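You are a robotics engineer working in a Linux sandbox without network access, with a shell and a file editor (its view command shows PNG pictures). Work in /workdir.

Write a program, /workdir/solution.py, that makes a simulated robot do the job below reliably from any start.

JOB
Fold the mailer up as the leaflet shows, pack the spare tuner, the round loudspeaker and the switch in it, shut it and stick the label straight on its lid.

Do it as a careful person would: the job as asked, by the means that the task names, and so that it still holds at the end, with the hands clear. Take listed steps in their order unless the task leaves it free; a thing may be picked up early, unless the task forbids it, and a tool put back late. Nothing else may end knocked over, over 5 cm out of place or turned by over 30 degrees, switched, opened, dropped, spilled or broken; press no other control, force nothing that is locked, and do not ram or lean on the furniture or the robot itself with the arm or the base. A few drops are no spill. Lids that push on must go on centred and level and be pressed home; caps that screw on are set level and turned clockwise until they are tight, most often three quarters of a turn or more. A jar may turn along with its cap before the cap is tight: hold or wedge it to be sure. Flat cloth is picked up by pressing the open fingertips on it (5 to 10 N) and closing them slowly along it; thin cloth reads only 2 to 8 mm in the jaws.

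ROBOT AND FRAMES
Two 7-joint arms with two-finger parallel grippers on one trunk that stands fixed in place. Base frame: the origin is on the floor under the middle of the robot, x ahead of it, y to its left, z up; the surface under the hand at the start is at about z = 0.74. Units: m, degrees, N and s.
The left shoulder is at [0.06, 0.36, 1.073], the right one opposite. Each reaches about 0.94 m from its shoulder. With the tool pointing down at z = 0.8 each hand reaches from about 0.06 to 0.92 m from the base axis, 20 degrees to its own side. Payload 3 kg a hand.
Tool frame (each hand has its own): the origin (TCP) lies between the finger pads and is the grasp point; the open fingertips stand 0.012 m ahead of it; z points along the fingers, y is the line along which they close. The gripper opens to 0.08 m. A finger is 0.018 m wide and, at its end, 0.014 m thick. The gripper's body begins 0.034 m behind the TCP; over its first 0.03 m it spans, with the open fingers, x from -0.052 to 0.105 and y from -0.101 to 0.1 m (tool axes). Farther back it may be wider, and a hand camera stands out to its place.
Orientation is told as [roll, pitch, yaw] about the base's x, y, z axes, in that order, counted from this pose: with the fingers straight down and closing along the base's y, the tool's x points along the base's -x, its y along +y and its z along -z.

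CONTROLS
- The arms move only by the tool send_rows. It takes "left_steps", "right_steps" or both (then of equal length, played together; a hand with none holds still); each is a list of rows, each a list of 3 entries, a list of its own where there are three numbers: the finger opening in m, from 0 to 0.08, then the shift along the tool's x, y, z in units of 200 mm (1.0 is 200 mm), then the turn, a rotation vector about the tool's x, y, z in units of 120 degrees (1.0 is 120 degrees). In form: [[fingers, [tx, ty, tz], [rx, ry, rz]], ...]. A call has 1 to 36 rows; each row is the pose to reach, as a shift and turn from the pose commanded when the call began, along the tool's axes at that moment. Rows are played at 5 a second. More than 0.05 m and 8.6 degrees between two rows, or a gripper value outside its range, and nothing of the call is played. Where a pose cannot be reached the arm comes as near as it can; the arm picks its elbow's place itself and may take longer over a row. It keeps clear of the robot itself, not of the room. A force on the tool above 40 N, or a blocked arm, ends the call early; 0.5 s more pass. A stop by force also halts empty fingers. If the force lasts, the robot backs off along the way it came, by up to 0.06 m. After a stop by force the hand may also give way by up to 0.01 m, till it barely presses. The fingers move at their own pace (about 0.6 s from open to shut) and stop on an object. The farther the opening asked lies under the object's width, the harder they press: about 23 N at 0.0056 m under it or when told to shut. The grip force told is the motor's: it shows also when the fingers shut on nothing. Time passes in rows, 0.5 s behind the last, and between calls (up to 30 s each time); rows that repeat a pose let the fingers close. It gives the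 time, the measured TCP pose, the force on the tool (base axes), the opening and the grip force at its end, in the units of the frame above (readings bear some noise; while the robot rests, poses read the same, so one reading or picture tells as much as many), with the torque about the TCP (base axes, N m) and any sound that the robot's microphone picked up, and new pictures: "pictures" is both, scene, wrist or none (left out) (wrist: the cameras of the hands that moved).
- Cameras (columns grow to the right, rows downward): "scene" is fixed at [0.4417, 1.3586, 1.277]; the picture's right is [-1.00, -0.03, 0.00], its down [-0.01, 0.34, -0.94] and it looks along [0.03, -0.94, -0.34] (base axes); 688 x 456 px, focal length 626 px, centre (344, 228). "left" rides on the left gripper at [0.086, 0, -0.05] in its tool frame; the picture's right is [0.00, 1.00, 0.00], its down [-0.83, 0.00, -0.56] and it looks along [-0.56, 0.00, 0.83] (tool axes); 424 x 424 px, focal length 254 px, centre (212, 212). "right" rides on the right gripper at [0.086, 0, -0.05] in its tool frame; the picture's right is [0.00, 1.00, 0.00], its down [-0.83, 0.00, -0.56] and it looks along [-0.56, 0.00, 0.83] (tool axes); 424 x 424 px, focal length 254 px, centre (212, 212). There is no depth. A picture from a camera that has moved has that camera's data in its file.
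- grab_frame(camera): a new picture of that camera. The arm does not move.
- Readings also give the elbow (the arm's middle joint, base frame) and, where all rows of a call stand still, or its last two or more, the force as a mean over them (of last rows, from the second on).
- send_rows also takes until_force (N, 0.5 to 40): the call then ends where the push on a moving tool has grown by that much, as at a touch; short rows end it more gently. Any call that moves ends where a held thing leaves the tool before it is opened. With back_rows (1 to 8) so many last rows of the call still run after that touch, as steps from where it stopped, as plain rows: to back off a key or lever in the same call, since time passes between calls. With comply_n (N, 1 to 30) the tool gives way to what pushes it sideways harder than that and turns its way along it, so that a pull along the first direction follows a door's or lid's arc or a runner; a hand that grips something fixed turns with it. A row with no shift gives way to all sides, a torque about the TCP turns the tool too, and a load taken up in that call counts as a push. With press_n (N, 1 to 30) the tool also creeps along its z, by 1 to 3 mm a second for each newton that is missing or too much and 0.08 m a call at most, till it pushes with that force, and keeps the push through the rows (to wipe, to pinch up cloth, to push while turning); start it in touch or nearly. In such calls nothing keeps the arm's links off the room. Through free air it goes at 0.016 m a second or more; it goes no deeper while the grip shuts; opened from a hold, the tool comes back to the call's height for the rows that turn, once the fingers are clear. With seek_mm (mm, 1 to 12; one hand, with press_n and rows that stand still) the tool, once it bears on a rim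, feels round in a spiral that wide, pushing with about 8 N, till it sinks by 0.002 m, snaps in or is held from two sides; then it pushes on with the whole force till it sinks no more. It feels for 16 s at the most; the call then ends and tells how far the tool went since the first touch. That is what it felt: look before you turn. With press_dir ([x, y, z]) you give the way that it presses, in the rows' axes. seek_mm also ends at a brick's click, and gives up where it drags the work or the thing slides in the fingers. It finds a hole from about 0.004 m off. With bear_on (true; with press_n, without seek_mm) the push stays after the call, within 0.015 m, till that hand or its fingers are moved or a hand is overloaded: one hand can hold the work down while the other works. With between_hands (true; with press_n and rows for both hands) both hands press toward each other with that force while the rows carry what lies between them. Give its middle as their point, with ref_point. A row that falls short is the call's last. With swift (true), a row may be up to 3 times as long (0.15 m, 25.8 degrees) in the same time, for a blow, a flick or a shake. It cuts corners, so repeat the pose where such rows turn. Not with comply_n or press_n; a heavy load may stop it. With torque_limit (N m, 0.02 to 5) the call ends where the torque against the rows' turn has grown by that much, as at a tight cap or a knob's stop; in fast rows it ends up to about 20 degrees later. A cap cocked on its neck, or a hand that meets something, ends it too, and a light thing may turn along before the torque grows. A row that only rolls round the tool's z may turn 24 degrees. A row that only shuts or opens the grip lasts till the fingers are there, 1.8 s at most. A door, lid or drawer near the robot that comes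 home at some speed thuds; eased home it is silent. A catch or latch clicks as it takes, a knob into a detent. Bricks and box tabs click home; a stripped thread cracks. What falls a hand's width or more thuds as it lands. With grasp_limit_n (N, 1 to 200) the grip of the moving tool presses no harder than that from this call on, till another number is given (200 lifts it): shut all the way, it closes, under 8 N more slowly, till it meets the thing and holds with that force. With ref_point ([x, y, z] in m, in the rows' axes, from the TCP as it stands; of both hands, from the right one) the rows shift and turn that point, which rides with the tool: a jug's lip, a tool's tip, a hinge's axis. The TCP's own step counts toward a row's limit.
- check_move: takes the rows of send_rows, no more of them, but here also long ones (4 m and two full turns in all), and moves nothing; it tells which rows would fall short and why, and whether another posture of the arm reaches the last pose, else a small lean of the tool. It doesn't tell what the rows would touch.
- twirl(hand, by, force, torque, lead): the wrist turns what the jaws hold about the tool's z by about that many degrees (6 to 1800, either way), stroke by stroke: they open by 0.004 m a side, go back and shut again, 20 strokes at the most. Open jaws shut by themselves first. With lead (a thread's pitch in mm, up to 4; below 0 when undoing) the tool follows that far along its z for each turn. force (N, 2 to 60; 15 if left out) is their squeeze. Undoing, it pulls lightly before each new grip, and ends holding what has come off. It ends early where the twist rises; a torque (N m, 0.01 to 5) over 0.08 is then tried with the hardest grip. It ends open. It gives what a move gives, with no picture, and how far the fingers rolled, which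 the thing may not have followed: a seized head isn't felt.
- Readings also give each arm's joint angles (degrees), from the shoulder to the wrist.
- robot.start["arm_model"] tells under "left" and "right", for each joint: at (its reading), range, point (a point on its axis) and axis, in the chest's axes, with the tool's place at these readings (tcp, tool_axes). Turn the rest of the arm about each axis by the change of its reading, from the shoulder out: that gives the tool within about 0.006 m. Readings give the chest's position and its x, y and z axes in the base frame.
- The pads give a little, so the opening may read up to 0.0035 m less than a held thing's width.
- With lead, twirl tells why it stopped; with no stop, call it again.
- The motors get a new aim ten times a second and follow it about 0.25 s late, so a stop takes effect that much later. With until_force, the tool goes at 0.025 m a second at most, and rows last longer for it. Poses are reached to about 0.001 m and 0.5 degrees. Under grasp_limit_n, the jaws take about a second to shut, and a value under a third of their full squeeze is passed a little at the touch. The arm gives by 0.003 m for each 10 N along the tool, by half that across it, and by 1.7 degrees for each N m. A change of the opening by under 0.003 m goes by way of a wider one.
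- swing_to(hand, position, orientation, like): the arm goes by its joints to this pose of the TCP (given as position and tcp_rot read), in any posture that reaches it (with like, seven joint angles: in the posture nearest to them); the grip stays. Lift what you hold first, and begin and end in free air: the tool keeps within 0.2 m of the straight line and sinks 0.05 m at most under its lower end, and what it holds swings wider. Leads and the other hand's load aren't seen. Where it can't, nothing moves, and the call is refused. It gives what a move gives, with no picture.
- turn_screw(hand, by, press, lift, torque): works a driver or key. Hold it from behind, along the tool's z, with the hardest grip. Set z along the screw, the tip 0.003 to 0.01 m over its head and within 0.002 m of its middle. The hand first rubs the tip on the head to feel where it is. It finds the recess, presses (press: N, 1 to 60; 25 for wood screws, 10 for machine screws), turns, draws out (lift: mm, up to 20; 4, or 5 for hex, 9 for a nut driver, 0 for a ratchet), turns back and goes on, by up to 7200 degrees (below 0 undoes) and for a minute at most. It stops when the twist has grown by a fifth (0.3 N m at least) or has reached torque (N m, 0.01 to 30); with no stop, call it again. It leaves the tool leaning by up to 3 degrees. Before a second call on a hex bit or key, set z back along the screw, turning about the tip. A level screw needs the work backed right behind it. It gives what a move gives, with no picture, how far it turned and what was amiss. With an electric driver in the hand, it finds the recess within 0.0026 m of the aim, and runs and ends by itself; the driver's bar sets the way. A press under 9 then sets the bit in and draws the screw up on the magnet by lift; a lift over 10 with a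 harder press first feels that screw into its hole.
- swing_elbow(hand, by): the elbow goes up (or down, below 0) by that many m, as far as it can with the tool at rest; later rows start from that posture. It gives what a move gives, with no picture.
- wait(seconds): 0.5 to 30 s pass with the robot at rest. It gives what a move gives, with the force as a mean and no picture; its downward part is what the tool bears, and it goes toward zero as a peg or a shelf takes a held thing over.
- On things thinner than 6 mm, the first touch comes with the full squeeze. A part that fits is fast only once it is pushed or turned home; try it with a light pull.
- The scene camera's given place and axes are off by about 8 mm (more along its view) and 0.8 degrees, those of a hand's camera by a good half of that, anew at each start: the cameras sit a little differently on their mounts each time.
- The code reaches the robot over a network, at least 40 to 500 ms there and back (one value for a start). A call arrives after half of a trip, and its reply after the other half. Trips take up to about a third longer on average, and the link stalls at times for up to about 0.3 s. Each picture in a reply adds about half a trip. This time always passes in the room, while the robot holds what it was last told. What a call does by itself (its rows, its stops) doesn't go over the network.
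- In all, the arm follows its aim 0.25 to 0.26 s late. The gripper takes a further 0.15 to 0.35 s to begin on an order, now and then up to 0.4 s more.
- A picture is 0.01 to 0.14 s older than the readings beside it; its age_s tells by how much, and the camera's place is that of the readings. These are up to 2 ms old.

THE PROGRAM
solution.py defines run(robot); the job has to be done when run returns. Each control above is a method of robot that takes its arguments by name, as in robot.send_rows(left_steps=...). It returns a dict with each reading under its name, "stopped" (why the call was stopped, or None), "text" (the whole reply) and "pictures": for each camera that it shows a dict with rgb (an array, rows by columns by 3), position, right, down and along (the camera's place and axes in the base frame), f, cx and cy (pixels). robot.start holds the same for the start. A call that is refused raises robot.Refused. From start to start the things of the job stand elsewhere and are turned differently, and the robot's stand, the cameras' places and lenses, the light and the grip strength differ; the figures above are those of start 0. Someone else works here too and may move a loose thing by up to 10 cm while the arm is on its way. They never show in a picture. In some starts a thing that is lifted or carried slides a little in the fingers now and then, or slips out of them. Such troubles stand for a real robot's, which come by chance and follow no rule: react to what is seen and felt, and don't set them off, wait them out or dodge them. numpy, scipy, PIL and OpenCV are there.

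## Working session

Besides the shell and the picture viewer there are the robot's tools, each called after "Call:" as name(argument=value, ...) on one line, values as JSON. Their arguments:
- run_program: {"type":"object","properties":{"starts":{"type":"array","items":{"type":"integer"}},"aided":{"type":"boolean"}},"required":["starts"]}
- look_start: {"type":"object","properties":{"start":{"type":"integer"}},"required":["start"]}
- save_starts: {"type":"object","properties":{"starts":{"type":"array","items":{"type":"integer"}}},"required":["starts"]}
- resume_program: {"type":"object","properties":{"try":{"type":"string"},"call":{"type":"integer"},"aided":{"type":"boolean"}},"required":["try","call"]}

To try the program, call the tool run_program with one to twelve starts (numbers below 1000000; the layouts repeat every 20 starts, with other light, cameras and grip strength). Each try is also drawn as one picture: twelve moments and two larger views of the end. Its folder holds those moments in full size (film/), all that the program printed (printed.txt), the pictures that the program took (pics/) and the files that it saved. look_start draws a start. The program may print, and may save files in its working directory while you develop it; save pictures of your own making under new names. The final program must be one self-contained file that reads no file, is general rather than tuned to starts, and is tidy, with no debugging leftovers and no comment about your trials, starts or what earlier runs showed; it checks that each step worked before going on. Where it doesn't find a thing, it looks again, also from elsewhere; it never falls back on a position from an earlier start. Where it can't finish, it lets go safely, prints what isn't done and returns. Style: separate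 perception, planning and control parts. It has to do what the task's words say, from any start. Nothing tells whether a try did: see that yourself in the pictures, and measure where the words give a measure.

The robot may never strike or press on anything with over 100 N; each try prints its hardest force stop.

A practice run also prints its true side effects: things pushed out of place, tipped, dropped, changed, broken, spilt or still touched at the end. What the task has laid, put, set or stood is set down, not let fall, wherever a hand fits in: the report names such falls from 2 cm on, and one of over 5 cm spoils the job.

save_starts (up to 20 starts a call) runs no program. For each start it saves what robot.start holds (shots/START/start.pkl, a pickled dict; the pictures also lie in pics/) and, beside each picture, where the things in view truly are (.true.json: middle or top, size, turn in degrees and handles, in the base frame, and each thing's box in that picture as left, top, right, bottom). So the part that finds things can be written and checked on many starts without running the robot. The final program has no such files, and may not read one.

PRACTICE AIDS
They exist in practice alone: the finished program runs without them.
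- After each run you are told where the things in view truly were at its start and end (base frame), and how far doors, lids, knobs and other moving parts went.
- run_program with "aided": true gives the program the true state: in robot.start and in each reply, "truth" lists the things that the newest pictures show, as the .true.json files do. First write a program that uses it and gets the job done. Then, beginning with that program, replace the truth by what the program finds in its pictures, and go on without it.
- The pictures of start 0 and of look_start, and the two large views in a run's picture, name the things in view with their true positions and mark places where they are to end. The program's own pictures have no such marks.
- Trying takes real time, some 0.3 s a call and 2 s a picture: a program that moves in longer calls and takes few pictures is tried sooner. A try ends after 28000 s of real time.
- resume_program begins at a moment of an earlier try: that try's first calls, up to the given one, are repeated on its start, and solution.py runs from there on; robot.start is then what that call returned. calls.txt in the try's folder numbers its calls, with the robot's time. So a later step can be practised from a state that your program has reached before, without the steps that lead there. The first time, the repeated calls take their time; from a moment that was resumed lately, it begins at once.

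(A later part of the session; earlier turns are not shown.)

```bash
cd /workdir && cat src/plan.py
```

```text
TIP, FINGER_X = 12.3, 8.6
HIGH = 285.0
STAND_X = 215.0
BACK_CHAIN = TUCK_Y + TUCK - BASE_Y
HAND_BODY = np.array([(x, y, -34) for x in (-18, 18) for y in (-101, -50, 50, 101)]
                     + [(x, y, -34) for x in (-52, 70, 105) for y in (-17, 17)]
                     + [(0, -103, -100), (0, 103, -100), (105, 0, -70)]
                     + [(46 * cos(a), 46 * sin(a), z) for a in range(0, 360, 90) for z in (-140, -215)])


def hand_points(poses):
    """The corners of the fingers, the gripper's body and the camera at these poses."""
    points = []
    for pose in poses:
        fingers = [(x, side * (pose[6] / 2 + thickness), z)
                   for x in (-FINGER_X, FINGER_X) for side in (-1, 1) for thickness, z in ((14, TIP), (26, -30))]
        points.append(pose[:3] + np.r_[HAND_BODY, fingers] @ tool_axes(pose[3:6]).T)
    return np.concatenate(points)


def card_points(angles):
    """Points along the rims of the mailer's panels, in its own frame."""
    return Thing(MAILER, Frame((0, 0, 0), 0), angles).rims()[::4, 0]


class Room:
    """What stands round the mailer: blocks on the table, the leaflet, the wall on the right, the table's near edge."""

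    def __init__(self, wall_y):
        self.blocks, self.leaflet, self.wall_y, self.edge_x = {}, None, wall_y, STAND_X

    def add(self, name, frame, half_x, half_y, height):
        self.blocks[name] = Frame((*frame.origin[:2], TABLE), frame.yaw), vec(half_x, half_y, height)

    def clearance(self, points):
        """How far each point is from the nearest obstacle; below zero inside of one."""
        distance = points[..., 1] - self.wall_y
        for frame, size in self.blocks.values():
            beyond = np.abs(frame.to_local(points)) - size
            distance = np.minimum(distance, np.linalg.norm(np.maximum(beyond, 0), axis=-1) + np.minimum(beyond.max(-1), 0))
        if self.leaflet is not None:
            x, y, z = np.moveaxis(self.leaflet.to_local(points), -1, 0)
            face = np.maximum(z * cos(LEAFLET_SLOPE) - y * sin(LEAFLET_SLOPE), z - 268)
            distance = np.minimum(distance, np.maximum(face, np.maximum(np.abs(x) - 215, y - 280)))
        return distance

    def crowding(self, points, origins, yaw):
        """For each origin of the mailer, a cost that rises as its points near an obstacle or its base the table's edge."""
        placed = origins[:, None] + points @ yaw_matrix(yaw).T
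        gap = np.minimum(self.clearance(placed), np.maximum(placed[..., 0] - STAND_X + 20, placed[..., 2] - TABLE)).min(1)
        margin = origins[:, 0] - BASE_X * abs(cos(yaw)) - BASE_Y * abs(sin(yaw)) - self.edge_x
        return 20 * np.logaddexp(0, -gap / 5) + 10 * np.logaddexp(0, -margin / 5)

    def drag_path(self, points, start, goal):
        """Frames that take the mailer with these points from start to goal, clear of what stands round it."""
        shift, swing = goal.origin - start.origin, wrap(goal.yaw - start.yaw)
        count = int(max(np.linalg.norm(shift) / 30, abs(swing) / 10)) + 1
        shares = np.r_[0, 0, np.linspace(0, 1, count + 1), 1, 1]
        offsets = np.stack(np.meshgrid(span(-150, 150, 15), span(-150, 150, 15), 0), -1).reshape(-1, 3)
        detours = ((offsets[:, None] - offsets) ** 2).sum(2) / 50 ** 2
        direct = np.linalg.norm(offsets, axis=1).argmin()
        costs, choices = np.where(np.arange(len(offsets)) == direct, 0, np.inf), []
        for share in shares[1:]:
            choices.append((costs + detours).argmin(1))
            costs = (costs + detours).min(1) + self.crowding(points, start.origin + share * shift + offsets,
                                                             start.yaw + share * swing)
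        frames, chosen = [], direct
        for share, choice in zip(shares[:0:-1], choices[::-1]):
            frames.append(Frame(start.origin + share * shift + offsets[chosen], start.yaw + share * swing))
            chosen = choice[chosen]
        return frames[::-1]


# Balls that fill an arm: along the forearm, across the wrist, and in the hand (their centres in the tool's frame).
HAND_BALLS = np.array([(0, 0, -207), (0, 0, -150), (0, -82, -88), (0, 0, -70), (0, 82, -88), (87, 0, -58)])
BALLS = vec(65, 60, 55, 50, 50, 55, 55, 55, 58, 48, 28, 40, 28, 24)


def gap_between(arms, others):
    """For each outline of one arm, its gap to the outlines of the other; hand against hand is left to the paths."""
    gaps = np.linalg.norm(arms[:, None, :, None] - others[:, None], axis=4) - BALLS - BALLS[:, None]
    gaps[..., -5:, -5:] = np.inf
    return gaps.min((1, 2, 3))


def wrist_middle(hand, point):
    """The azimuth in the middle of what the wrist can turn to, with the tool at this point."""
    return bearing(np.asarray(point[:2]) - SHOULDER[hand]) + (225.0 if hand == 'right' else 135.0)


class ArmModel:
    """An arm's kinematics in the base frame, from the model that the robot tells at the start."""

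    def __init__(self, start, hand):
        model, chest = start['arm_model'][hand], np.array(start['chest axes']).T
        origin = np.array(start['chest position'])
        self.hand = hand
        self.at, self.limits = np.array(model['at']), np.array(model['range'])
        self.points = 1000 * (np.array(model['point']) @ chest.T + origin)
        self.axes = np.array(model['axis']) @ chest.T
        self.tcp = 1000 * (chest @ model['tcp'] + origin)
        self.tool = chest @ np.array(model['tool_axes']).T

    def forward(self, joints):
        """For rows of joint angles: the joints' points with the TCP behind them, their axes, the tool's axes."""
        count = len(joints)
        rotation, shift, points, axes = np.tile(np.eye(3), (count, 1, 1)), np.zeros((count, 3)), [], []
        for k, (point, axis) in enumerate(zip(self.points, self.axes)):
            own = Rotation.from_rotvec(np.outer(np.radians(joints[:, k] - self.at[k]), axis)).as_matrix()
            points.append(rotation @ point + shift)
            axes.append(rotation @ axis)
            rotation = rotation @ own
            shift = points[-1] - rotation @ point
        return np.stack(points + [rotation @ self.tcp + shift], 1), np.stack(axes, 1), rotation @ self.tool

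    def outline(self, joints):
        """For rows of joint angles: the centres of the BALLS."""
        points, axes, tool = self.forward(np.atleast_2d(joints))
        wrist, tcp = points[:, 4], points[:, 7]
        return np.concatenate([np.linspace(points[:, 3], wrist, 6, axis=1),
                               wrist[:, None] + axes[:, 5, None] * vec(-80, 80)[:, None],
                               tcp[:, None] + HAND_BALLS @ tool.transpose(0, 2, 1)], 1)

    def approach(self, joints, pose, rounds):
        """Move by the least joint motion towards a pose, as the robot does; also gives points, Jacobians, misfits."""
        for _ in range(rounds):
            points, axes, tool = self.forward(joints)
            jacobian = np.concatenate([np.cross(axes, points[:, 7:] - points[:, :7]) / 1000, axes], 2)
            error = np.c_[(pose[:3] - points[:, 7]) / 1000,
                          Rotation.from_matrix(tool_axes(pose[3:6]) @ tool.transpose(0, 2, 1)).as_rotvec()]
            square = jacobian.transpose(0, 2, 1) @ jacobian + 1e-4 * np.eye(6)
            step = np.degrees(jacobian @ np.linalg.solve(square, error[..., None]))[..., 0]
            joints = joints + step / np.maximum(1, np.abs(step).max(1, keepdims=True) / 30)
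        return joints, points, jacobian, np.linalg.norm(error, axis=1)

    def strain(self, joints, points, jacobian, misfit, other, room):
        """How near each posture is to joint limits, singular poses, the other arm and the room."""
        margin = np.minimum(joints - self.limits[:, 0], self.limits[:, 1] - joints).min(1)
        weakest = np.linalg.svd(jacobian, compute_uv=False)[:, -1]
        balls = self.outline(joints)
        apart = np.full(len(joints), np.inf) if other is None else gap_between(balls, other)
        folded = (np.linalg.norm(balls - self.points[0], axis=2) - BALLS)[:, 5:].min(1)
        return np.c_[np.exp(np.minimum(9, (9 - margin) / 5)), np.exp((0.05 - weakest) / 0.025),
                     np.exp((15 - apart) / 15), np.exp((room.wall_y + 130 - points[:, 2:7, 1].min(1)) / 20),
                     np.exp((20 - (room.clearance(balls) - BALLS)[:, :10].min(1)) / 10),
                     np.exp((1130 - points[:, 3, 2]) / 40), np.exp((170 + SIDE[self.hand] * points[:, 3, 1]) / 40),
                     np.exp((172 - folded) / 12), np.abs(joints[:, 2]) / 400, 200 * misfit]

    def halfway(self, first, last):
        """A pose, with its joint angles, on the way between two postures, up and away from the trunk."""
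        joints = (first + last)[None] / 2
        ends = self.forward(np.array([first, last]))[0][:, 7]
        point = np.r_[max(ends[:, 0].mean(), 480), ends[:, 1].mean(), ends[:, 2].max() + 20]
        pose = np.r_[point, posture_of(self.forward(joints)[2][0]), 0]
        return pose, self.approach(joints, pose, 12)[0][0]

    def postures(self, poses, other, room):
        """The arm's ways of following the poses, the easiest first: the strain, and the joint angles along the way."""
        random = np.random.default_rng(0)
        heading = SIDE[self.hand] * bearing(poses[0][:2] - self.points[0, :2])
        swivel = random.uniform(-50, 90, 90)
        seeds = np.c_[heading - swivel, random.uniform(-10, 45, 90), swivel, np.full(90, 130),
                      random.uniform(-140, 140, 90), random.uniform(-15, 80, 90), random.uniform(-200, 110, 90)]
        track, worst = [wrap(self.approach(seeds, poses[0], 25)[0], self.limits.mean(1))], 0
        for pose in dense(poses):
            state = self.approach(track[-1], pose, 3)
            track.append(state[0])
            worst = np.maximum(worst, self.strain(*state, other, room))
        track, ways = np.stack(track[1:], 1), []
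        for k in worst.sum(1).argsort():
            if len(ways) < 4 and all(np.abs(track[k, 0] - joints[0]).max() > 25 for _, joints in ways):
                ways.append((worst[k].sum(), track[k]))
        self.worst = worst[worst.sum(1).argmin()]
        return ways


def stage_strain(room, models, stage):
    """The least strain with which the hands, one after the other, take up their work: {hand: poses}."""
    (first, poses), *rest = stage.items()
    options = []
    for strain, joints in models[first].postures(from_above(poses), None, room):
        if options and strain > min(options) - 1:
            break
        beside = models[first].outline(joints[-1])
        more = sum(models[hand].postures(from_above(poses), beside, room)[0][0] for hand, poses in rest)
        options.append(strain + more)
    return min(options)


def dense(poses, step=35.0, angle=12.0):
    """The path with poses put in between, each azimuth reached the short way round."""
    out = [np.array(poses[0], float)]
    for pose in poses[1:]:
        pose = np.r_[pose[:3], wrap(pose[3], out[-1][3]), pose[4:]]
        change = pose - out[-1]
        count = int(np.ceil(max(np.linalg.norm(change[:3]) / step, np.linalg.norm(change[3:6]) / angle, 1e-6)))
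        out.extend(np.linspace(out[-1], pose, count + 1)[1:])
    return np.array(out)


def raised(pose, height):
    return np.r_[pose[:2], max(pose[2], height), pose[3:]]


def from_above(poses):
    return np.array([raised(poses[0], TABLE + HIGH), *poses])


def on_side(side, poses):
    """Poses that were planned for the mailer's right, for the given side."""
    poses = np.array(poses, float)
    if side == 'left':
        poses[..., [0, 5]] *= -1
        poses[..., 3] = 180 - poses[..., 3]
    return poses


def best_place(room, models, start, angles, work, avoid):
    """Where there is room for the mailer, and for each stage of the hands' work: {hand: poses}."""
    def nearness(place):
        return np.exp(-(((places - place) / (50, 60, 1, 15)) ** 2).sum(1))

    points = np.concatenate([card_points(angles), *[hand_points(poses) for stage in work for poses in stage.values()]])
    points = points[np.unique(np.round(points / 6), axis=0, return_index=True)[1]]
    origins = np.stack(np.meshgrid(span(330, 570, 15), span(-240, 210, 15), TABLE), -1).reshape(-1, 3)
    liking = (((origins[:, :2] - (490, 0)) / (150, 250)) ** 2).sum(1) + np.linalg.norm(origins - start.origin, axis=1) / 500
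    yaws = span(-130, -50, 10)
    places = np.concatenate([np.c_[origins, np.full(len(origins), yaw)] for yaw in yaws])
    costs = np.concatenate([room.crowding(points, origins, yaw) + liking + ((yaw + 90) / 30) ** 2 for yaw in yaws])
    costs += sum(10 * nearness(np.r_[frame.origin, frame.yaw]) for frame in avoid)
    shunned, options = np.zeros(len(costs)), []
    for _ in range(12):
        k = (costs + shunned).argmin()
        frame = Frame(places[k, :3], places[k, 3])
        strains = [stage_strain(room, models, {hand: frame.place(poses) for hand, poses in stage.items()}) for stage in work]
        options.append((costs[k] + sum(strains), frame))
        log('     place', places[k], 'cost %.1f' % costs[k], 'crowd %.1f' % room.crowding(points, places[k:k + 1, :3], places[k, 3])[0], np.array(strains))
        shunned += sum(strains) * nearness(places[k])
        if (costs + shunned).min() > min(cost for cost, _ in options) - 0.6 * sum(map(len, work)):
            break
    return min(options, key=lambda option: option[0])[1]


def press_pose(x, y, posture, grip, z=CARD):
    """The fingertips stand over this place, their lowest corner at this height."""
    droop = np.abs(tool_axes(posture)[2, :2]) @ (FINGER_X - 1, grip / 2 + 13)
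    return make_pose((x, y, z + droop), posture, grip, (0, 0, TIP))


def arc_point(crease, outward, angle, radius, under):
    """A point of a panel that stands at this angle, `under` below the middle of the card."""
    reach = radius * cos(angle) + under * sin(angle)
    return vec(crease[0] + outward[0] * reach, crease[1] + outward[1] * reach,
               CARD / 2 + radius * sin(angle) - under * cos(angle))


def push_pose(crease, outward, length, angle, posture, grip, gap=0.0, depth=9.0):
    """The fingers' narrow side pushes a panel from behind: at its rim while it is low, then on its face."""
    axes = tool_axes(posture)
    face = -np.sign(axes[:2, 0] @ outward)
    slope = bearing((-axes[:2, 2] @ outward, -axes[2, 2]))
    if angle <= slope:
        point, at = arc_point(crease, outward, angle, length, CARD / 2), (face * (FINGER_X + gap), 0, TIP - depth)
    else:
        point, at = arc_point(crease, outward, angle, length - depth, CARD / 2 + gap), (face * FINGER_X, 0, TIP)
    return make_pose(point, posture, grip, at)


def prise_pose(angle, radius, x, azimuth):
    """The edges of the fingertips bear on the front wall's rim, the wall being at this angle."""
    point = arc_point((x, -BASE_Y), (0, -1), angle, radius, CARD / 2)
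    return make_pose(point, (azimuth, 0, 0), 0, (FINGER_X * sin(azimuth), 0, TIP))


def front_wall_holds(x, azimuth):
    """Where one hand holds the blank down while the other prises the front wall, and while it pushes it over."""
    aside = -x / 4 if azimuth > 0 else x / 2
    return press_pose(aside, 26, (90, 15, 0), 80), press_pose(aside, 130, (90, 8, 0), 80)


def front_wall_grips(room, models, box):
    """The ways to raise the front wall, the easiest first: the hand, its place along the wall and its azimuth."""
    options = []
    for k, (x, azimuth) in enumerate(((28, -90), (-28, -90), (55, -90), (-55, -90), (40, 90), (-40, 90))):
        near, hold = front_wall_holds(x, azimuth)
        prising = [prise_pose(0, 60, x, azimuth), prise_pose(45, 50, x, azimuth)]
        pushing = [prising[0], push_pose((x, -BASE_Y), vec(0, -1), 54.5, 140, (azimuth, 0, 0), 0)]
        cost = room.crowding(hand_points(prising), box.origin[None], box.yaw)[0] + 0.5 * (k // 2)
        for hand in HANDS:
            strains = [stage_strain(room, models, {OTHER[hand]: box.place([held]), hand: box.place(path)})
                       for held, path in ((near, prising), (hold, pushing))]
            options.append((cost + sum(strains), hand, x, azimuth))
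    log('   lifter', [(round(float(c), 1), *r) for c, *r in sorted(options)[:3]])
    return [option[1:] for option in sorted(options)]


def ear_pose(wall, angle, gap=0.0):
    """One finger of the open hand stands behind the right ear of a wall, the ear being at this angle."""
    way = -1 if wall == 'front' else 1
    along, push = vec(cos(angle), -way * sin(angle)), vec(-sin(angle), -way * cos(angle))
    if wall == 'front':
        hinge, posture, height = vec(EAR_X, -BASE_Y), (-90, 0, 0), 26
    else:
        hinge = vec(EAR_X, BASE_Y + np.interp(angle, (0, 40, 90, 160), (6, 0, 0, 8)))
        posture = [np.interp(angle, (0, 20, 80, 160), values)
                   for values in ((-32, -45, -90, -85), (24, 22, 18, 24), (0, 0, 0, 6))]
        height = np.interp(angle, (0, 90), (26, 30))
    radius = np.interp(angle, (0, 45, 90, 135), (39, 35, 34, 37))
    middle = hinge + radius * along - (gap + CARD / 2 + np.abs(push) @ (8.0, 8.6)) * push
    return make_pose((*middle, height), posture, 80, (0, 47, 6))


def rolled(pose, angle):
    """A pose whose camera side faces right, rolled with the box about the right crease."""
    crease = vec(BASE_X, 0, CARD / 2)
    return np.r_[crease + turn((0, 1, 0), angle) @ (pose[:3] - crease), pose[3], pose[4] + angle, pose[5:]]


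def flap_pose(angle, gap=0.0):
    """The shut fingers stand behind the rim of the right flap, the flap being at this angle."""
    rim = arc_point((BASE_X, 0), (1, 0), angle, 114, CARD / 2)
    return make_pose(rim, (-90, 0, 0), 0, (0, 14 + gap, TIP - 11))


def roll_pose(angle, grip, pitch=0.0):
    """The inner finger has pushed the right inner wall over by this angle; the outer one stands outside."""
    crease = vec(BASE_X - TOP * sin(angle / 2), 0, CARD / 2 + WALL + TOP * cos(angle / 2))
    along, outside = vec(-sin(angle), 0, cos(angle)), vec(cos(angle), 0, sin(angle))
    point = crease + 42 * along + outside * CARD / 2
    return make_pose(point, (-90, pitch, 0), grip, (0, grip / 2 + np.interp(angle, (80, 100), (13, 1)), TIP))


def pinch_pose(z):
    return make_pose((BASE_X - 3.5, -2, z), (-90, 4, 12), 0)


def front_hold(hand, x, lean):
    """The open jaws stand astride the front wall, towards the hand's own side."""
    return on_side(hand, make_pose((x, -BASE_Y, 42), (0, lean, 0), 44))


def side_hold(hand):
    return on_side(hand, make_pose((BASE_X - 3.5, -28, 42), (-90, 22, 0), 34))


def back_wall_pose(angle, gap=0.0):
    """The shut fingers stand behind the tuck flap's rim, the back wall being at this angle."""
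    rim = arc_point((-50, BASE_Y), (0, 1), angle, BACK_CHAIN, CARD / 2 + gap)
    return make_pose(rim, (180, 15, 0), 0, (0, -14, TIP - 14))


# Per part: its width in the jaws, how high over its bottom the fingertips stand, the hand's posture in the mailer,
# and the grips: the camera's side as seen from the part, the jaws' place along the part, the part's place in the mailer.
PARTS = {
    'loudspeaker': dict(width=33, over=10, posture=(-90, 12, 0), grips=[(a, 0, (5, 8)) for a in (180, 135, 225, 90)]),
    'tuner': dict(width=40, over=5, posture=(-90, 0, -14), grips=[(0, 15, (-46.5, -2)), (180, -15, (-46.5, -2))]),
    'switch': dict(width=23, over=6, posture=(-90, 0, 14), grips=[(180, 0, (52.5, -17)), (0, 0, (52.5, -6))]),
}


def carry_path(name, grip, part, box):
    """In the mailer's frame: from the jaws round the part, low over the table and over the wall, to the mailer's floor."""
    width, over, posture, grips = PARTS[name].values()
    facing, along, (x, y) = grips[grip]
    point = part.to_base((along, 0, over))
    azimuth = wrap(part.yaw + facing, wrist_middle('left', point))
    pick = make_pose(point, (azimuth, posture[1], 0), min(80, width + 34), (0, 0, TIP))
    away = np.r_[point[:2] - SHOULDER['left'], 0]
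    distance = np.linalg.norm(away)
    pick = swung(pick, point, np.cross((0, 0, 1), away) / distance, np.clip((305 - distance) / 5, 0, 8))
    pick[3] = wrap(pick[3], azimuth)
    pick = box.local(pick)
    if posture[2]:
        inward = np.sign(x) * width / 2
        place = make_pose((x - inward, y - along * cos(facing), CARD + 0.5), posture, pick[6], (0, inward, TIP + over))
    else:
        place = raised(make_pose((x, y, CARD + over), posture, pick[6], (0, 0, TIP)), 28.5)
    place[3] = wrap(place[3] + box.yaw, wrist_middle('left', box.origin)) - box.yaw
    side = np.sign(pick[0])
    low = 62 if side < 0 else 110
    beside = np.r_[side * 255, -40, low, place[3:]]
    corner = np.r_[side * max(abs(pick[0]), 255), pick[1], low, 0.7 * pick[3:] + 0.3 * place[3:]]
    return np.array([pick, raised(pick, low), *np.linspace(corner, beside, 3), np.r_[side * 200, -40, 100, place[3:]],
                     raised(place, 100), place])


def in_the_way(box, point):
    """Whether the open mailer would meet a hand that reaches down to this point."""
    x, y = np.abs(box.to_local(point)[0]), box.to_local(point)[1]
    return np.hypot(max(x - 127, 0), y - 56) < 125 or np.hypot(max(x - BASE_X, 0), max(abs(y) - BASE_Y, 0)) < 70


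def in_mailer(box, point):
    return (np.abs(box.to_local(point)[:2]) < (BASE_X - SIDE_WALL, BASE_Y)).all()


def lid_point(lid, along, outside=0.0, x=0.0, tuck=None):
    """A point of the lid, which leans forward by `lid`; with the tuck flap's angle, a point of that flap."""
    point, angle = vec(x, BASE_Y, CARD / 2 + WALL), lid
    if tuck is not None:
        point, angle = lid_point(lid, TUCK_Y - LID_Y, x=x), lid + tuck
    return point + along * vec(0, -sin(angle), cos(angle)) + outside * vec(0, cos(angle), sin(angle))


def wing_pose(angle, gap=0.0):
    """A corner of one fingertip stands behind the right wing, the wing being at this angle."""
    hinge = lid_point(np.interp(angle, (0, 20, 60, 100, 160), (0, 5, 4, 0, -6)), 58, x=WING_X)
    along, outside = vec(cos(angle), -sin(angle), 0), vec(sin(angle), cos(angle), 0)
    radius = np.interp(angle, (0, 45), (31, 36))
    posture = [np.interp(angle, (0, 30, 160), values) for values in ((-5, -15, -85), (32, 31, 26), (0, 1, 8))]
    return make_pose(hinge + radius * along + (gap + CARD / 2) * outside, posture, 80, (-FINGER_X, 54, TIP))


def fork_pose(angle, grip):
    """The jaws stand loosely round the right end of the tuck flap, and lean forward by this angle."""
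    crease = lid_point(0, 0, x=50, tuck=0)
    return swung(make_pose(crease + (0, 0, 10), (0, 12, 0), grip, (0, 0, TIP)), crease, (1, 0, 0), angle)


# The angles of the lid and of the tuck flap on the way down: pushed by the flap alone, then with a hand on each.
TUCK_ALONE = [(0, 34), (1, 45), (3, 60), (5, 70), (8, 80), (14, 85), (20, 88), (28, 90), (36, 92)]
TUCK_GUIDED = [(36, 92), (44, 102), (50, 114), (56, 116), (62, 115), (68, 112)]


def tuck_pose(lid, tuck, gap=0.0):
    """The fingertips bear on the tuck flap: first with their ends on its rim, then with their edges on its face."""
    angle = lid + tuck
    pitch = np.interp(angle, (105, 165), (15, 30))
    radius = np.interp(angle, (105, 106, 165), (TUCK, TUCK - FINGER_X, 31))
    at = (-FINGER_X if angle > 105.5 else 0, 0, TIP + gap)
    return make_pose(lid_point(lid, radius, CARD / 2, 28, tuck), (-90, pitch, 0), 40, at)


def lid_pose(lid, gap=0.0):
    """The fingertips bear on the middle of the lid from behind."""
    posture = (90, np.interp(lid, (60, 90), (20, 0)), 0)
    return make_pose(lid_point(lid, 52, CARD / 2 + gap, -28), posture, 40, (-FINGER_X, 0, TIP))


LABEL_PLACE = Frame((15, 0, LID_TOP), 0)


def label_pose(slope, swing, grip, bend):
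    """In the label's frame: the lower pad, sloping and swung to the left, meets the near edge, bent up by `bend`."""
    edge = vec(0, -11 - 22 * cos(bend), 22 * sin(bend))
    pose = make_pose(edge, (0, 0, 90 - slope), grip, (0, grip / 2, 0))
    axes = tool_axes(pose[3:6])
    pose = swung(pose, pose[:3] + (TIP - 7) * axes[:, 2], axes[:, 1], abs(swing))
    return on_side('right' if swing >= 0 else 'left', pose)


def label_approach(slope, swing):
    """In the label's frame: the lower pad passes under the jutting edge and bends it up."""
    under = label_pose(slope, swing, 16, 0)
    return np.array([shifted(under, y=-22, z=20), shifted(under, y=-22, z=-3), shifted(under, z=-3),
                     *[shifted(label_pose(slope, swing, 16, bend), y=2 - bend / 15) for bend in (0, 10, 18)]])


def label_work(hand, slope, swing):
    """In the mailer's frame: where one hand lays the label on the lid, and where the other presses it on."""
    return {hand: [LABEL_PLACE.place(shifted(label_pose(slope, swing, 16, 20), y=-2, grip=0))],
            OTHER[hand]: [LABEL_PLACE.place(press_pose(0, 24, (90, 28, 0), 14, 1))]}


def label_grips(room, models, label, box):
    """The ways to hold the label, the easiest first: the hand, its slope and its swing."""
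    options = []
    for hand in HANDS:
        for slope, swing in ((34, 0), (44, 0), (54, 0), (37, 30), (37, -30), (46, 30), (46, -30), (46, 50), (46, -50)):
            paths = [(hand, label.place(label_approach(slope, swing)[1::4]))]
            paths += [(worker, box.place(shifted(poses, z=8))) for worker, poses in label_work(hand, slope, swing).items()]
            cost = slope / 20 + abs(swing) / 50 + (hand == 'left')
            for worker, poses in paths:
                cost += models[worker].postures(from_above(poses), None, room)[0][0]
                cost += np.exp((TABLE + 3 - hand_points(poses)[:, 2].min()) / 3)
            options.append((cost, hand, slope, swing))
    log('   label grips', [(round(float(c), 1), *r) for c, *r in sorted(options)[:3]])
    return [option[1:] for option in sorted(options)[:6]]


def view_pose(target, distance, posture):
    """The hand's camera looks at the target with the part of its picture that the fingers leave free."""
    return make_pose(target, posture, 80, vec(86, 0, -50) + distance * vec(-sin(22), 0, cos(22)))
```

```bash
cd /workdir && sed -n 1,330p src/steps.py
```

```text
class Worker:
    """Moves the hands in the mailer's frame, drags the mailer about and takes pictures."""

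    def __init__(self, robot):
        self.arms = Arms(robot)
        self.models = {hand: ArmModel(robot.start, hand) for hand in HANDS}
        self.mounts = {hand: np.zeros(len(MOUNT_SPREAD)) for hand in HANDS}
        self.room = Room(min(-460, 1000 * robot.start['right_elbow'][1] - 130))
        self.box, self.angles = Frame((450, 0, TABLE), -90), {}
        self.failed_at = []

    def here(self, hand):
        return self.box.local(self.arms.aim[hand])

    def force(self, hand):
        return self.box.axes.T @ self.arms.force(hand)

    def go(self, paths, **options):
        """Move along paths given in the mailer's frame."""
        stopped = self.arms.move({hand: self.box.place(path) for hand, path in paths.items()}, **options)
        if stopped:
            raise Trouble(stopped)

    def shift(self, hand, x=0.0, y=0.0, z=0.0, grip=None, **options):
        self.go({hand: shifted(self.here(hand), x, y, z, grip)}, **options)

    def rise(self, hand):
        """Draw the hand straight up, as far as the arm can; set upright where it can't otherwise."""
        for lean in (1, 0):
            aim = self.arms.aim[hand]
            if aim[2] > TABLE + HIGH - 1 or not self.arms.move({hand: raised(aim, TABLE + HIGH) * (1, 1, 1, 1, lean, lean, 1)}):
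                return
        if self.here(hand)[2] < 120:
            raise Trouble(f'the {hand} hand is stuck')

    def withdraw(self):
        """Draw both hands up; the higher one goes first, and out of the other's way."""
        first, second = sorted(HANDS, key=lambda hand: -self.arms.aim[hand][2])
        if self.here(second)[2] < HIGH - 1:
            self.park(first)
            self.rise(second)

    def outline(self, hand):
        return self.models[hand].outline(self.arms.joints(hand))

    def postures(self, hand, poses):
        return self.models[hand].postures(poses, self.outline(OTHER[hand]), self.room)

    def travel(self, hand, pose, joints, splits=2):
        """Swing to a pose of the base frame; where there is no direct way, by way of postures in between."""
        if self.arms.swing(hand, pose, joints):
            return
        if not splits:
            raise Trouble(f'the {hand} arm finds no way')
        self.travel(hand, *self.models[hand].halfway(self.arms.joints(hand), joints), splits - 1)
        self.travel(hand, pose, joints, splits - 1)

    def hover(self, hand, path, later=(), partner=None):
        """Go high above the path's start, in a posture that can follow it and leaves room for the partner's path."""
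        self.rise(hand)
        poses = from_above(self.box.place([*path, *later]))
        ways = self.postures(hand, poses)
        if partner is not None:
            other, work = self.models[OTHER[hand]], from_above(partner)
            ways = [(strain + other.postures(work, self.models[hand].outline(joints[-1]), self.room)[0][0], joints)
                    for strain, joints in ways]
            ways.sort(key=lambda way: way[0])
        self.planned(hand, ways[0][1][0], ways[0][0])
        for strain, joints in ways:
            if strain < ways[0][0] + 25:
                self.travel(hand, poses[0], joints[0])
                if self.arms.can_follow(hand, poses[1:len(path) + 1]):
                    return
        raise Trouble(f'the {hand} arm cannot follow its path from any posture')

    def enter(self, hand, path, later=(), partner=None):
        self.hover(hand, path, later, partner)
        self.go({hand: [shifted(path[0], z=25), path[0]]})

    def park(self, hand, beside=None):
        """Draw the hand straight up, then away from the mailer, and from where the other arm is going to be."""
        self.rise(hand)
        away = self.arms.aim[hand][:2] - self.box.origin[:2]
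        if beside is None and np.linalg.norm(away) > 335 and SIDE[hand] * away[1] < -150:
            return
        other, options = self.outline(OTHER[hand]), []
        other = other if beside is None else np.r_[other, beside]
        points = [self.box.origin + (350 * cos(angle), -SIDE[hand] * 350 * sin(angle), HIGH + 30) for angle in (105, 90, 120, 70)]
        for point in (*points, vec(300, -SIDE[hand] * 430, 1200), vec(550, -SIDE[hand] * 430, 1250)):
            pose = np.r_[point, wrist_middle(hand, point) - 45 * SIDE[hand], 0, 0, 80]
            strain, joints = self.models[hand].postures([pose], other, self.room)[0]
            options.append((strain, pose, joints[0]))
            if strain < 1:
                break
        self.travel(hand, *min(options, key=lambda option: option[0])[1:])

    def sight(self, hand, target, distance, posture):
        """Take a picture of a point from about this posture; from farther back where the arm would strain."""
        back = np.r_[SHOULDER[hand] - target[:2], 0]
        axis, options = np.cross((0, 0, 1), back) / np.linalg.norm(back), []
        for lean, swing in ((0, 0), (12, 0), (0, 30), (0, -30), (24, 0), (12, 30), (12, -30), (-12, 0), (24, 30), (24, -30)):
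            pose = swung(view_pose(target, distance, posture + vec(swing, 0, 0)), target, axis, lean)
            strain, joints = self.postures(hand, [pose])[0]
            options.append((strain + 0.3 * len(options), pose, joints[0]))
            if strain < 1.5:
                break
        self.rise(hand)
        self.travel(hand, *min(options, key=lambda option: option[0])[1:])
        return self.picture(hand)

    def picture(self, hand):
        if self.arms.aim[hand][6] < 80:
            self.shift(hand, grip=80, rest=2)
        self.arms.wait(0.5)
        return View(self.arms.look(hand), self.mounts[hand])

    def press(self, hand, pose, newtons=20.0):
        """Set the fingertips down from just above, and lower them till they bear with this force."""
        self.go({hand: shifted(pose, z=-newtons / 5)}, speed=7, rest=2)
        for _ in range(4):
            missing = newtons - self.force(hand)[2]
            if abs(missing) < 0.8 + newtons / 8:
                break
            self.shift(hand, z=-np.clip(0.35 * missing, -3, 4), speed=7, rest=2)
        self.report('pressed', hand)

    def take_wall(self, hand, hold, work, thickness=CARD):
        """Grip a wall, and drag the mailer to where there is room for the work that follows."""
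        goal = best_place(self.room, self.models, self.box, self.angles, work, self.failed_at)
        load = np.r_[card_points(self.angles), hand_points([hold])]
        frames = self.room.drag_path(load, self.box, goal)
        partner = goal.place(work[0][OTHER[hand]]) if OTHER[hand] in work[0] else None
        self.park(OTHER[hand])
        self.grip_wall(hand, hold, thickness, self.box.local([frame.place(hold) for frame in frames]), partner)
        self.go({hand: self.box.local([frame.place(self.here(hand)) for frame in frames])}, speed=80, spin=20)
        self.box = goal
        self.check_grip(hand, thickness - 2, thickness + 3, 'the wall')
        self.report('dragged', hand)

    def grip_wall(self, hand, hold, thickness=CARD, then=(), partner=None):
        path = [shifted(hold, z=35), hold, *then]
        self.enter(hand, [*path, raised(path[-1], HIGH - 60), path[-1]], partner=partner)
        self.go({hand: hold}, speed=80)
        self.shift(hand, grip=0, rest=3)
        self.report('gripped', hand)
        self.check_grip(hand, thickness - 2, thickness + 3, 'the wall')

    def check_grip(self, hand, least, most, what):
        if not least < self.arms.opening(hand) < most:
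            raise Trouble(f'the {hand} hand does not hold {what}')

    def let_go(self, hand):
        self.shift(hand, grip=40, rest=2)
        self.shift(hand, y=-8, z=60)

    def retreat(self):
        """Let go of whatever the hands hold or bear on, and draw them up."""
        for hand in HANDS:
            aim = self.arms.aim[hand]
            if aim[6] == 0 and self.arms.opening(hand) > 16:
                self.arms.move({hand: np.r_[aim[:2], TABLE + 18, aim[3:]]}, until_force=4)
            if aim[2] < TABLE + HIGH - 1:
                self.arms.move({hand: shifted(self.arms.aim[hand], z=2, grip=max(aim[6], 56))}, rest=2, grasp_limit_n=200)
        with suppress(Trouble):
            self.withdraw()


class Job(Worker):
    """The steps of the job, each with the look that checks it."""

    def __init__(self, robot):
        super().__init__(robot)
        self.board = self.label = None

    def survey(self):
        """Find what is on the table, and set both cameras right by the flat blank."""
        wide = [self.sight('left', vec(500, 300, TABLE), 520, (180, -10, 0)),
                self.sight('right', vec(470, -400, TABLE), 500, (180, -10, 20))]
        self.room.wall_y = table_edge(wide, 1, span(-900, -380, 4), span(380, 700, 10))
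        self.box, close = find_blank(wide).frame, []
        for hand in HANDS:
            self.park(OTHER[hand])
            for distance, posture in ((420, (180, -18, 0)), (400, (180 + 90 * SIDE[hand], -8, 0)), (420, (0, -22, 0))):
                close.append(self.sight(hand, self.box.to_base((0, 40, 0)), distance, posture))
        self.box = fit(close, find_blank(close[::3]), calibrate=True, radii=(9, 6, 4, 3, 2, 2)).frame
        self.furnish(find_board(wide).frame, find_label(wide).frame, find_leaflet(wide).frame,
                     table_edge(wide + close, 0, span(190, 420, 4), span(-400, 500, 10)))

    def furnish(self, board, label, leaflet, edge):
        self.board, self.label, self.room.leaflet, self.room.edge_x = board, label, leaflet, max(edge, STAND_X)
        self.room.add('board', board, 75, 120, BOARD.thickness)
        self.room.add('parts', board, 38, 105, 28)
        self.room.add('feeder', label.moved(y=50.6), 60, 59, FEEDER.thickness)
        self.room.add('label', label, LABEL_X, LABEL_Y, FEEDER.thickness)

    def locate(self, hand, doubtful=()):
        """Measure where the mailer stands, and how the doubtful creases are bent."""
        for hand, distance in ((hand, 400), (OTHER[hand], 470)):
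            self.park(OTHER[hand])
            views = [self.sight(hand, self.box.to_base((0, 30, 20)), distance, posture)
                     for posture in ((180, 5, 0), (180 + 90 * SIDE[hand], 5, 0))]
            mailer = find_mailer(views, Thing(MAILER, self.box, self.angles), doubtful)
            self.located(views, mailer)
            if agreement(views, mailer) > 0.55:
                self.box = mailer.frame
                self.angles.update({name: mailer.angles.get(name, 0.0) for name in (*doubtful, 'back wall')})
                return
        raise Trouble('the mailer is not to be made out')

    def raise_front_wall(self):
        """Start the crease by prising at the wall's rim, then push the wall well over and hold it there."""
        lifter, x, azimuth = front_wall_grips(self.room, self.models, self.box)[len(self.failed_at)]
        holder, (near, hold) = OTHER[lifter], front_wall_holds(x, azimuth)
        sweep = [push_pose((x, -BASE_Y), vec(0, -1), 54.5, angle, (azimuth, 0, 0), 0, -2) for angle in span(14, 140, 8)]
        log('   lifter', lifter, x, azimuth)
        self.park(lifter)
        if self.angles.get('front wall', 0) < 12:
            path = [shifted(prise_pose(0, 60, x, azimuth), z=6), prise_pose(45, 50, x, azimuth)]
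            self.enter(holder, [shifted(near, z=6)], partner=self.box.place(path))
            self.enter(lifter, path)
            self.press(holder, near, 26)
            self.prise(lifter, x, azimuth)
            self.park(lifter)
        self.enter(holder, [shifted(hold, z=6)], partner=self.box.place(sweep[::4]))
        self.press(holder, hold)
        self.enter(lifter, [shifted(sweep[0], y=-10), *sweep[::4]])
        self.go({lifter: sweep[0]}, speed=20)
        self.go({lifter: sweep}, speed=80, rest=2)
        self.report('over', lifter)
        self.arms.wait(30)
        self.go({lifter: sweep[:6:-1]}, speed=80)
        self.go({lifter: shifted(self.here(lifter), y=-3, z=70), holder: shifted(self.here(holder), z=110)})
        self.angles['front wall'] = 82

    def prise(self, hand, x, azimuth):
        """Slide the fingertips over the table against the wall's rim, and lift it by friction."""
        def poses(stages, y=0.0, z=0.0):
            return {hand: [shifted(prise_pose(*stage, x, azimuth), y=y, z=z) for stage in stages]}

        self.go(poses([(0, 60)], z=3), speed=40)
        self.press(hand, prise_pose(0, 60, x, azimuth), 2.5)
        self.shift(hand, y=7, speed=5, rest=2)
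        for _ in range(6):
            self.report('edge', hand)
            missing = 19.5 + self.force(hand)[1]
            if missing < 1.5:
                break
            self.shift(hand, y=min(0.45 * missing, 3.5), speed=5, rest=2)
        rim = self.box.local(self.arms.pose(hand))[1] + FINGER_X
        radius, lag = rim + 54.5 - self.here(hand)[1] - FINGER_X, rim + 54.5 + BASE_Y
        self.go(poses([(angle, radius) for angle in span(3, 45, 3)], lag))
        self.report('prised', hand)
        risen = self.force(hand)[1] < -3
        self.go(poses([(36, 53), (26, 57), (15, 62)], lag), speed=40)
        self.report('released', hand)
        if not risen:
            raise Trouble('the fingers slipped off the front wall')

    def raise_back_wall(self):
        """Lift the base to start the crease, then sweep wall, lid and tuck flap over by their far rim."""
        def carried(angle):
            return make_pose(arc_point((-72, BASE_Y), (0, -1), angle, 2 * BASE_Y, 0), (180, 0, angle / 4), 0, (0, 0, 40.5))

        def push(angle, gap=0.0):
            return push_pose((10, BASE_Y), vec(0, 1), BACK_CHAIN, angle, (-90, -25, 0), 50, gap, 12)

        hinge_hold, flap_hold = press_pose(68, 76, (83, 14, 15), 0), press_pose(-192, 0, (180, 5, 0), 50)
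        tilt, sweep = [carried(angle) for angle in span(0, 45, 5)], [push(angle) for angle in span(12, 146, 5)]
        if self.angles.get('back wall', 0) < 12:
            self.take_wall('left', front_hold('left', 72, 0), [{'left': tilt[::3], 'right': [hinge_hold]},
                                                               {'left': [flap_hold], 'right': [push(12, 25), *sweep[::3]]}])
            self.enter('right', [shifted(hinge_hold, z=6)])
            self.press('right', hinge_hold)
            self.go({'left': tilt}, speed=60, rest=2)
            self.report('base up', 'left')
            self.arms.wait(10)
            self.go({'left': tilt[:4:-1]}, speed=60, rest=2)
            self.shift('right', z=70)
            self.go({'left': tilt[4::-1]}, speed=60, rest=2)
            self.angles['back wall'] = 19
            self.shift('left', grip=80, rest=4)
            self.shift('left', y=6, z=60)
            self.report('let go', 'left', 'scene')
        self.park('right')
        self.enter('left', [shifted(flap_hold, z=40), shifted(flap_hold, z=6)], partner=self.box.place(sweep[::3]))
        self.go({'left': shifted(flap_hold, z=6)}, speed=25)
        self.press('left', flap_hold)
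        self.enter('right', [push(12, 25), *sweep[::3]])
        self.go({'right': sweep[:5]}, speed=30, rest=2)
        self.report('30', 'right')
        self.go({'right': sweep[5:]}, speed=100, rest=2)
        self.report('146', 'right')
        self.arms.wait(30)
        self.go({'right': sweep[:11:-1]}, speed=100, rest=2)
        self.shift('right', y=15, z=20)
        self.angles['back wall'] = 74

    def fold_ears(self, side):
        anchor = OTHER[side]
        hold, paths = front_hold(anchor, 72, 15), {}
        for wall, gap, aside in (('front', 10, 0), ('back', 16, 35)):
            start = ear_pose(wall, 0, gap)
            paths[wall] = on_side(side, [shifted(start, x=aside, z=45), shifted(start, x=aside), start,
                                         *[ear_pose(wall, angle) for angle in span(0, 160, 8)]])
        self.take_wall(anchor, hold, [{anchor: [hold], side: path[1::3]} for path in paths.values()])
        self.shift(anchor, z=-2, speed=10)
        for wall, path in paths.items():
            self.enter(side, path)
            self.go({side: path[1:]}, speed=70, rest=2)
            self.report(wall + ' 160', side + ' ' + anchor)
            self.arms.wait(8)
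            back = [ear_pose(wall, angle, 2) for angle in span(160, 75, 10)]
            self.go({side: on_side(side, [*back, ear_pose(wall, 75, 25)])}, speed=70)
            self.angles[f'{side} {wall} ear'] = 95
        self.let_go(anchor)

    def close_side(self, side):
        """Tilt the box to start the crease, raise the outer wall, roll the inner one over the ears and lock it."""
        anchor = OTHER[side]
        hold, anchor_hold = front_hold(side, 62, -14), front_hold(anchor, 72 if side == 'right' else 66, 24)
        tilt = on_side(side, [shifted(rolled(front_hold('right', 62, -14), angle), z=1, grip=0) for angle in span(0, 52, 6)])
        rise = on_side(side, [flap_pose(18, 12), *[flap_pose(angle) for angle in span(18, 90, 8)]])
        reach = [*rise[::2], on_side(side, roll_pose(120, 50))]
        upright = [back_wall_pose(68, 25), *[back_wall_pose(angle) for angle in span(68, 90, 5)]]
        work = [{side: tilt[::3]}, {anchor: [anchor_hold], side: reach},
                {side: [reach[-1], on_side(side, pinch_pose(24))], anchor: upright[::3]}]
        self.take_wall(side, hold, work if side == 'right' else work[:2])
        if self.angles.get(side + ' outer wall', 0) < 16:
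```

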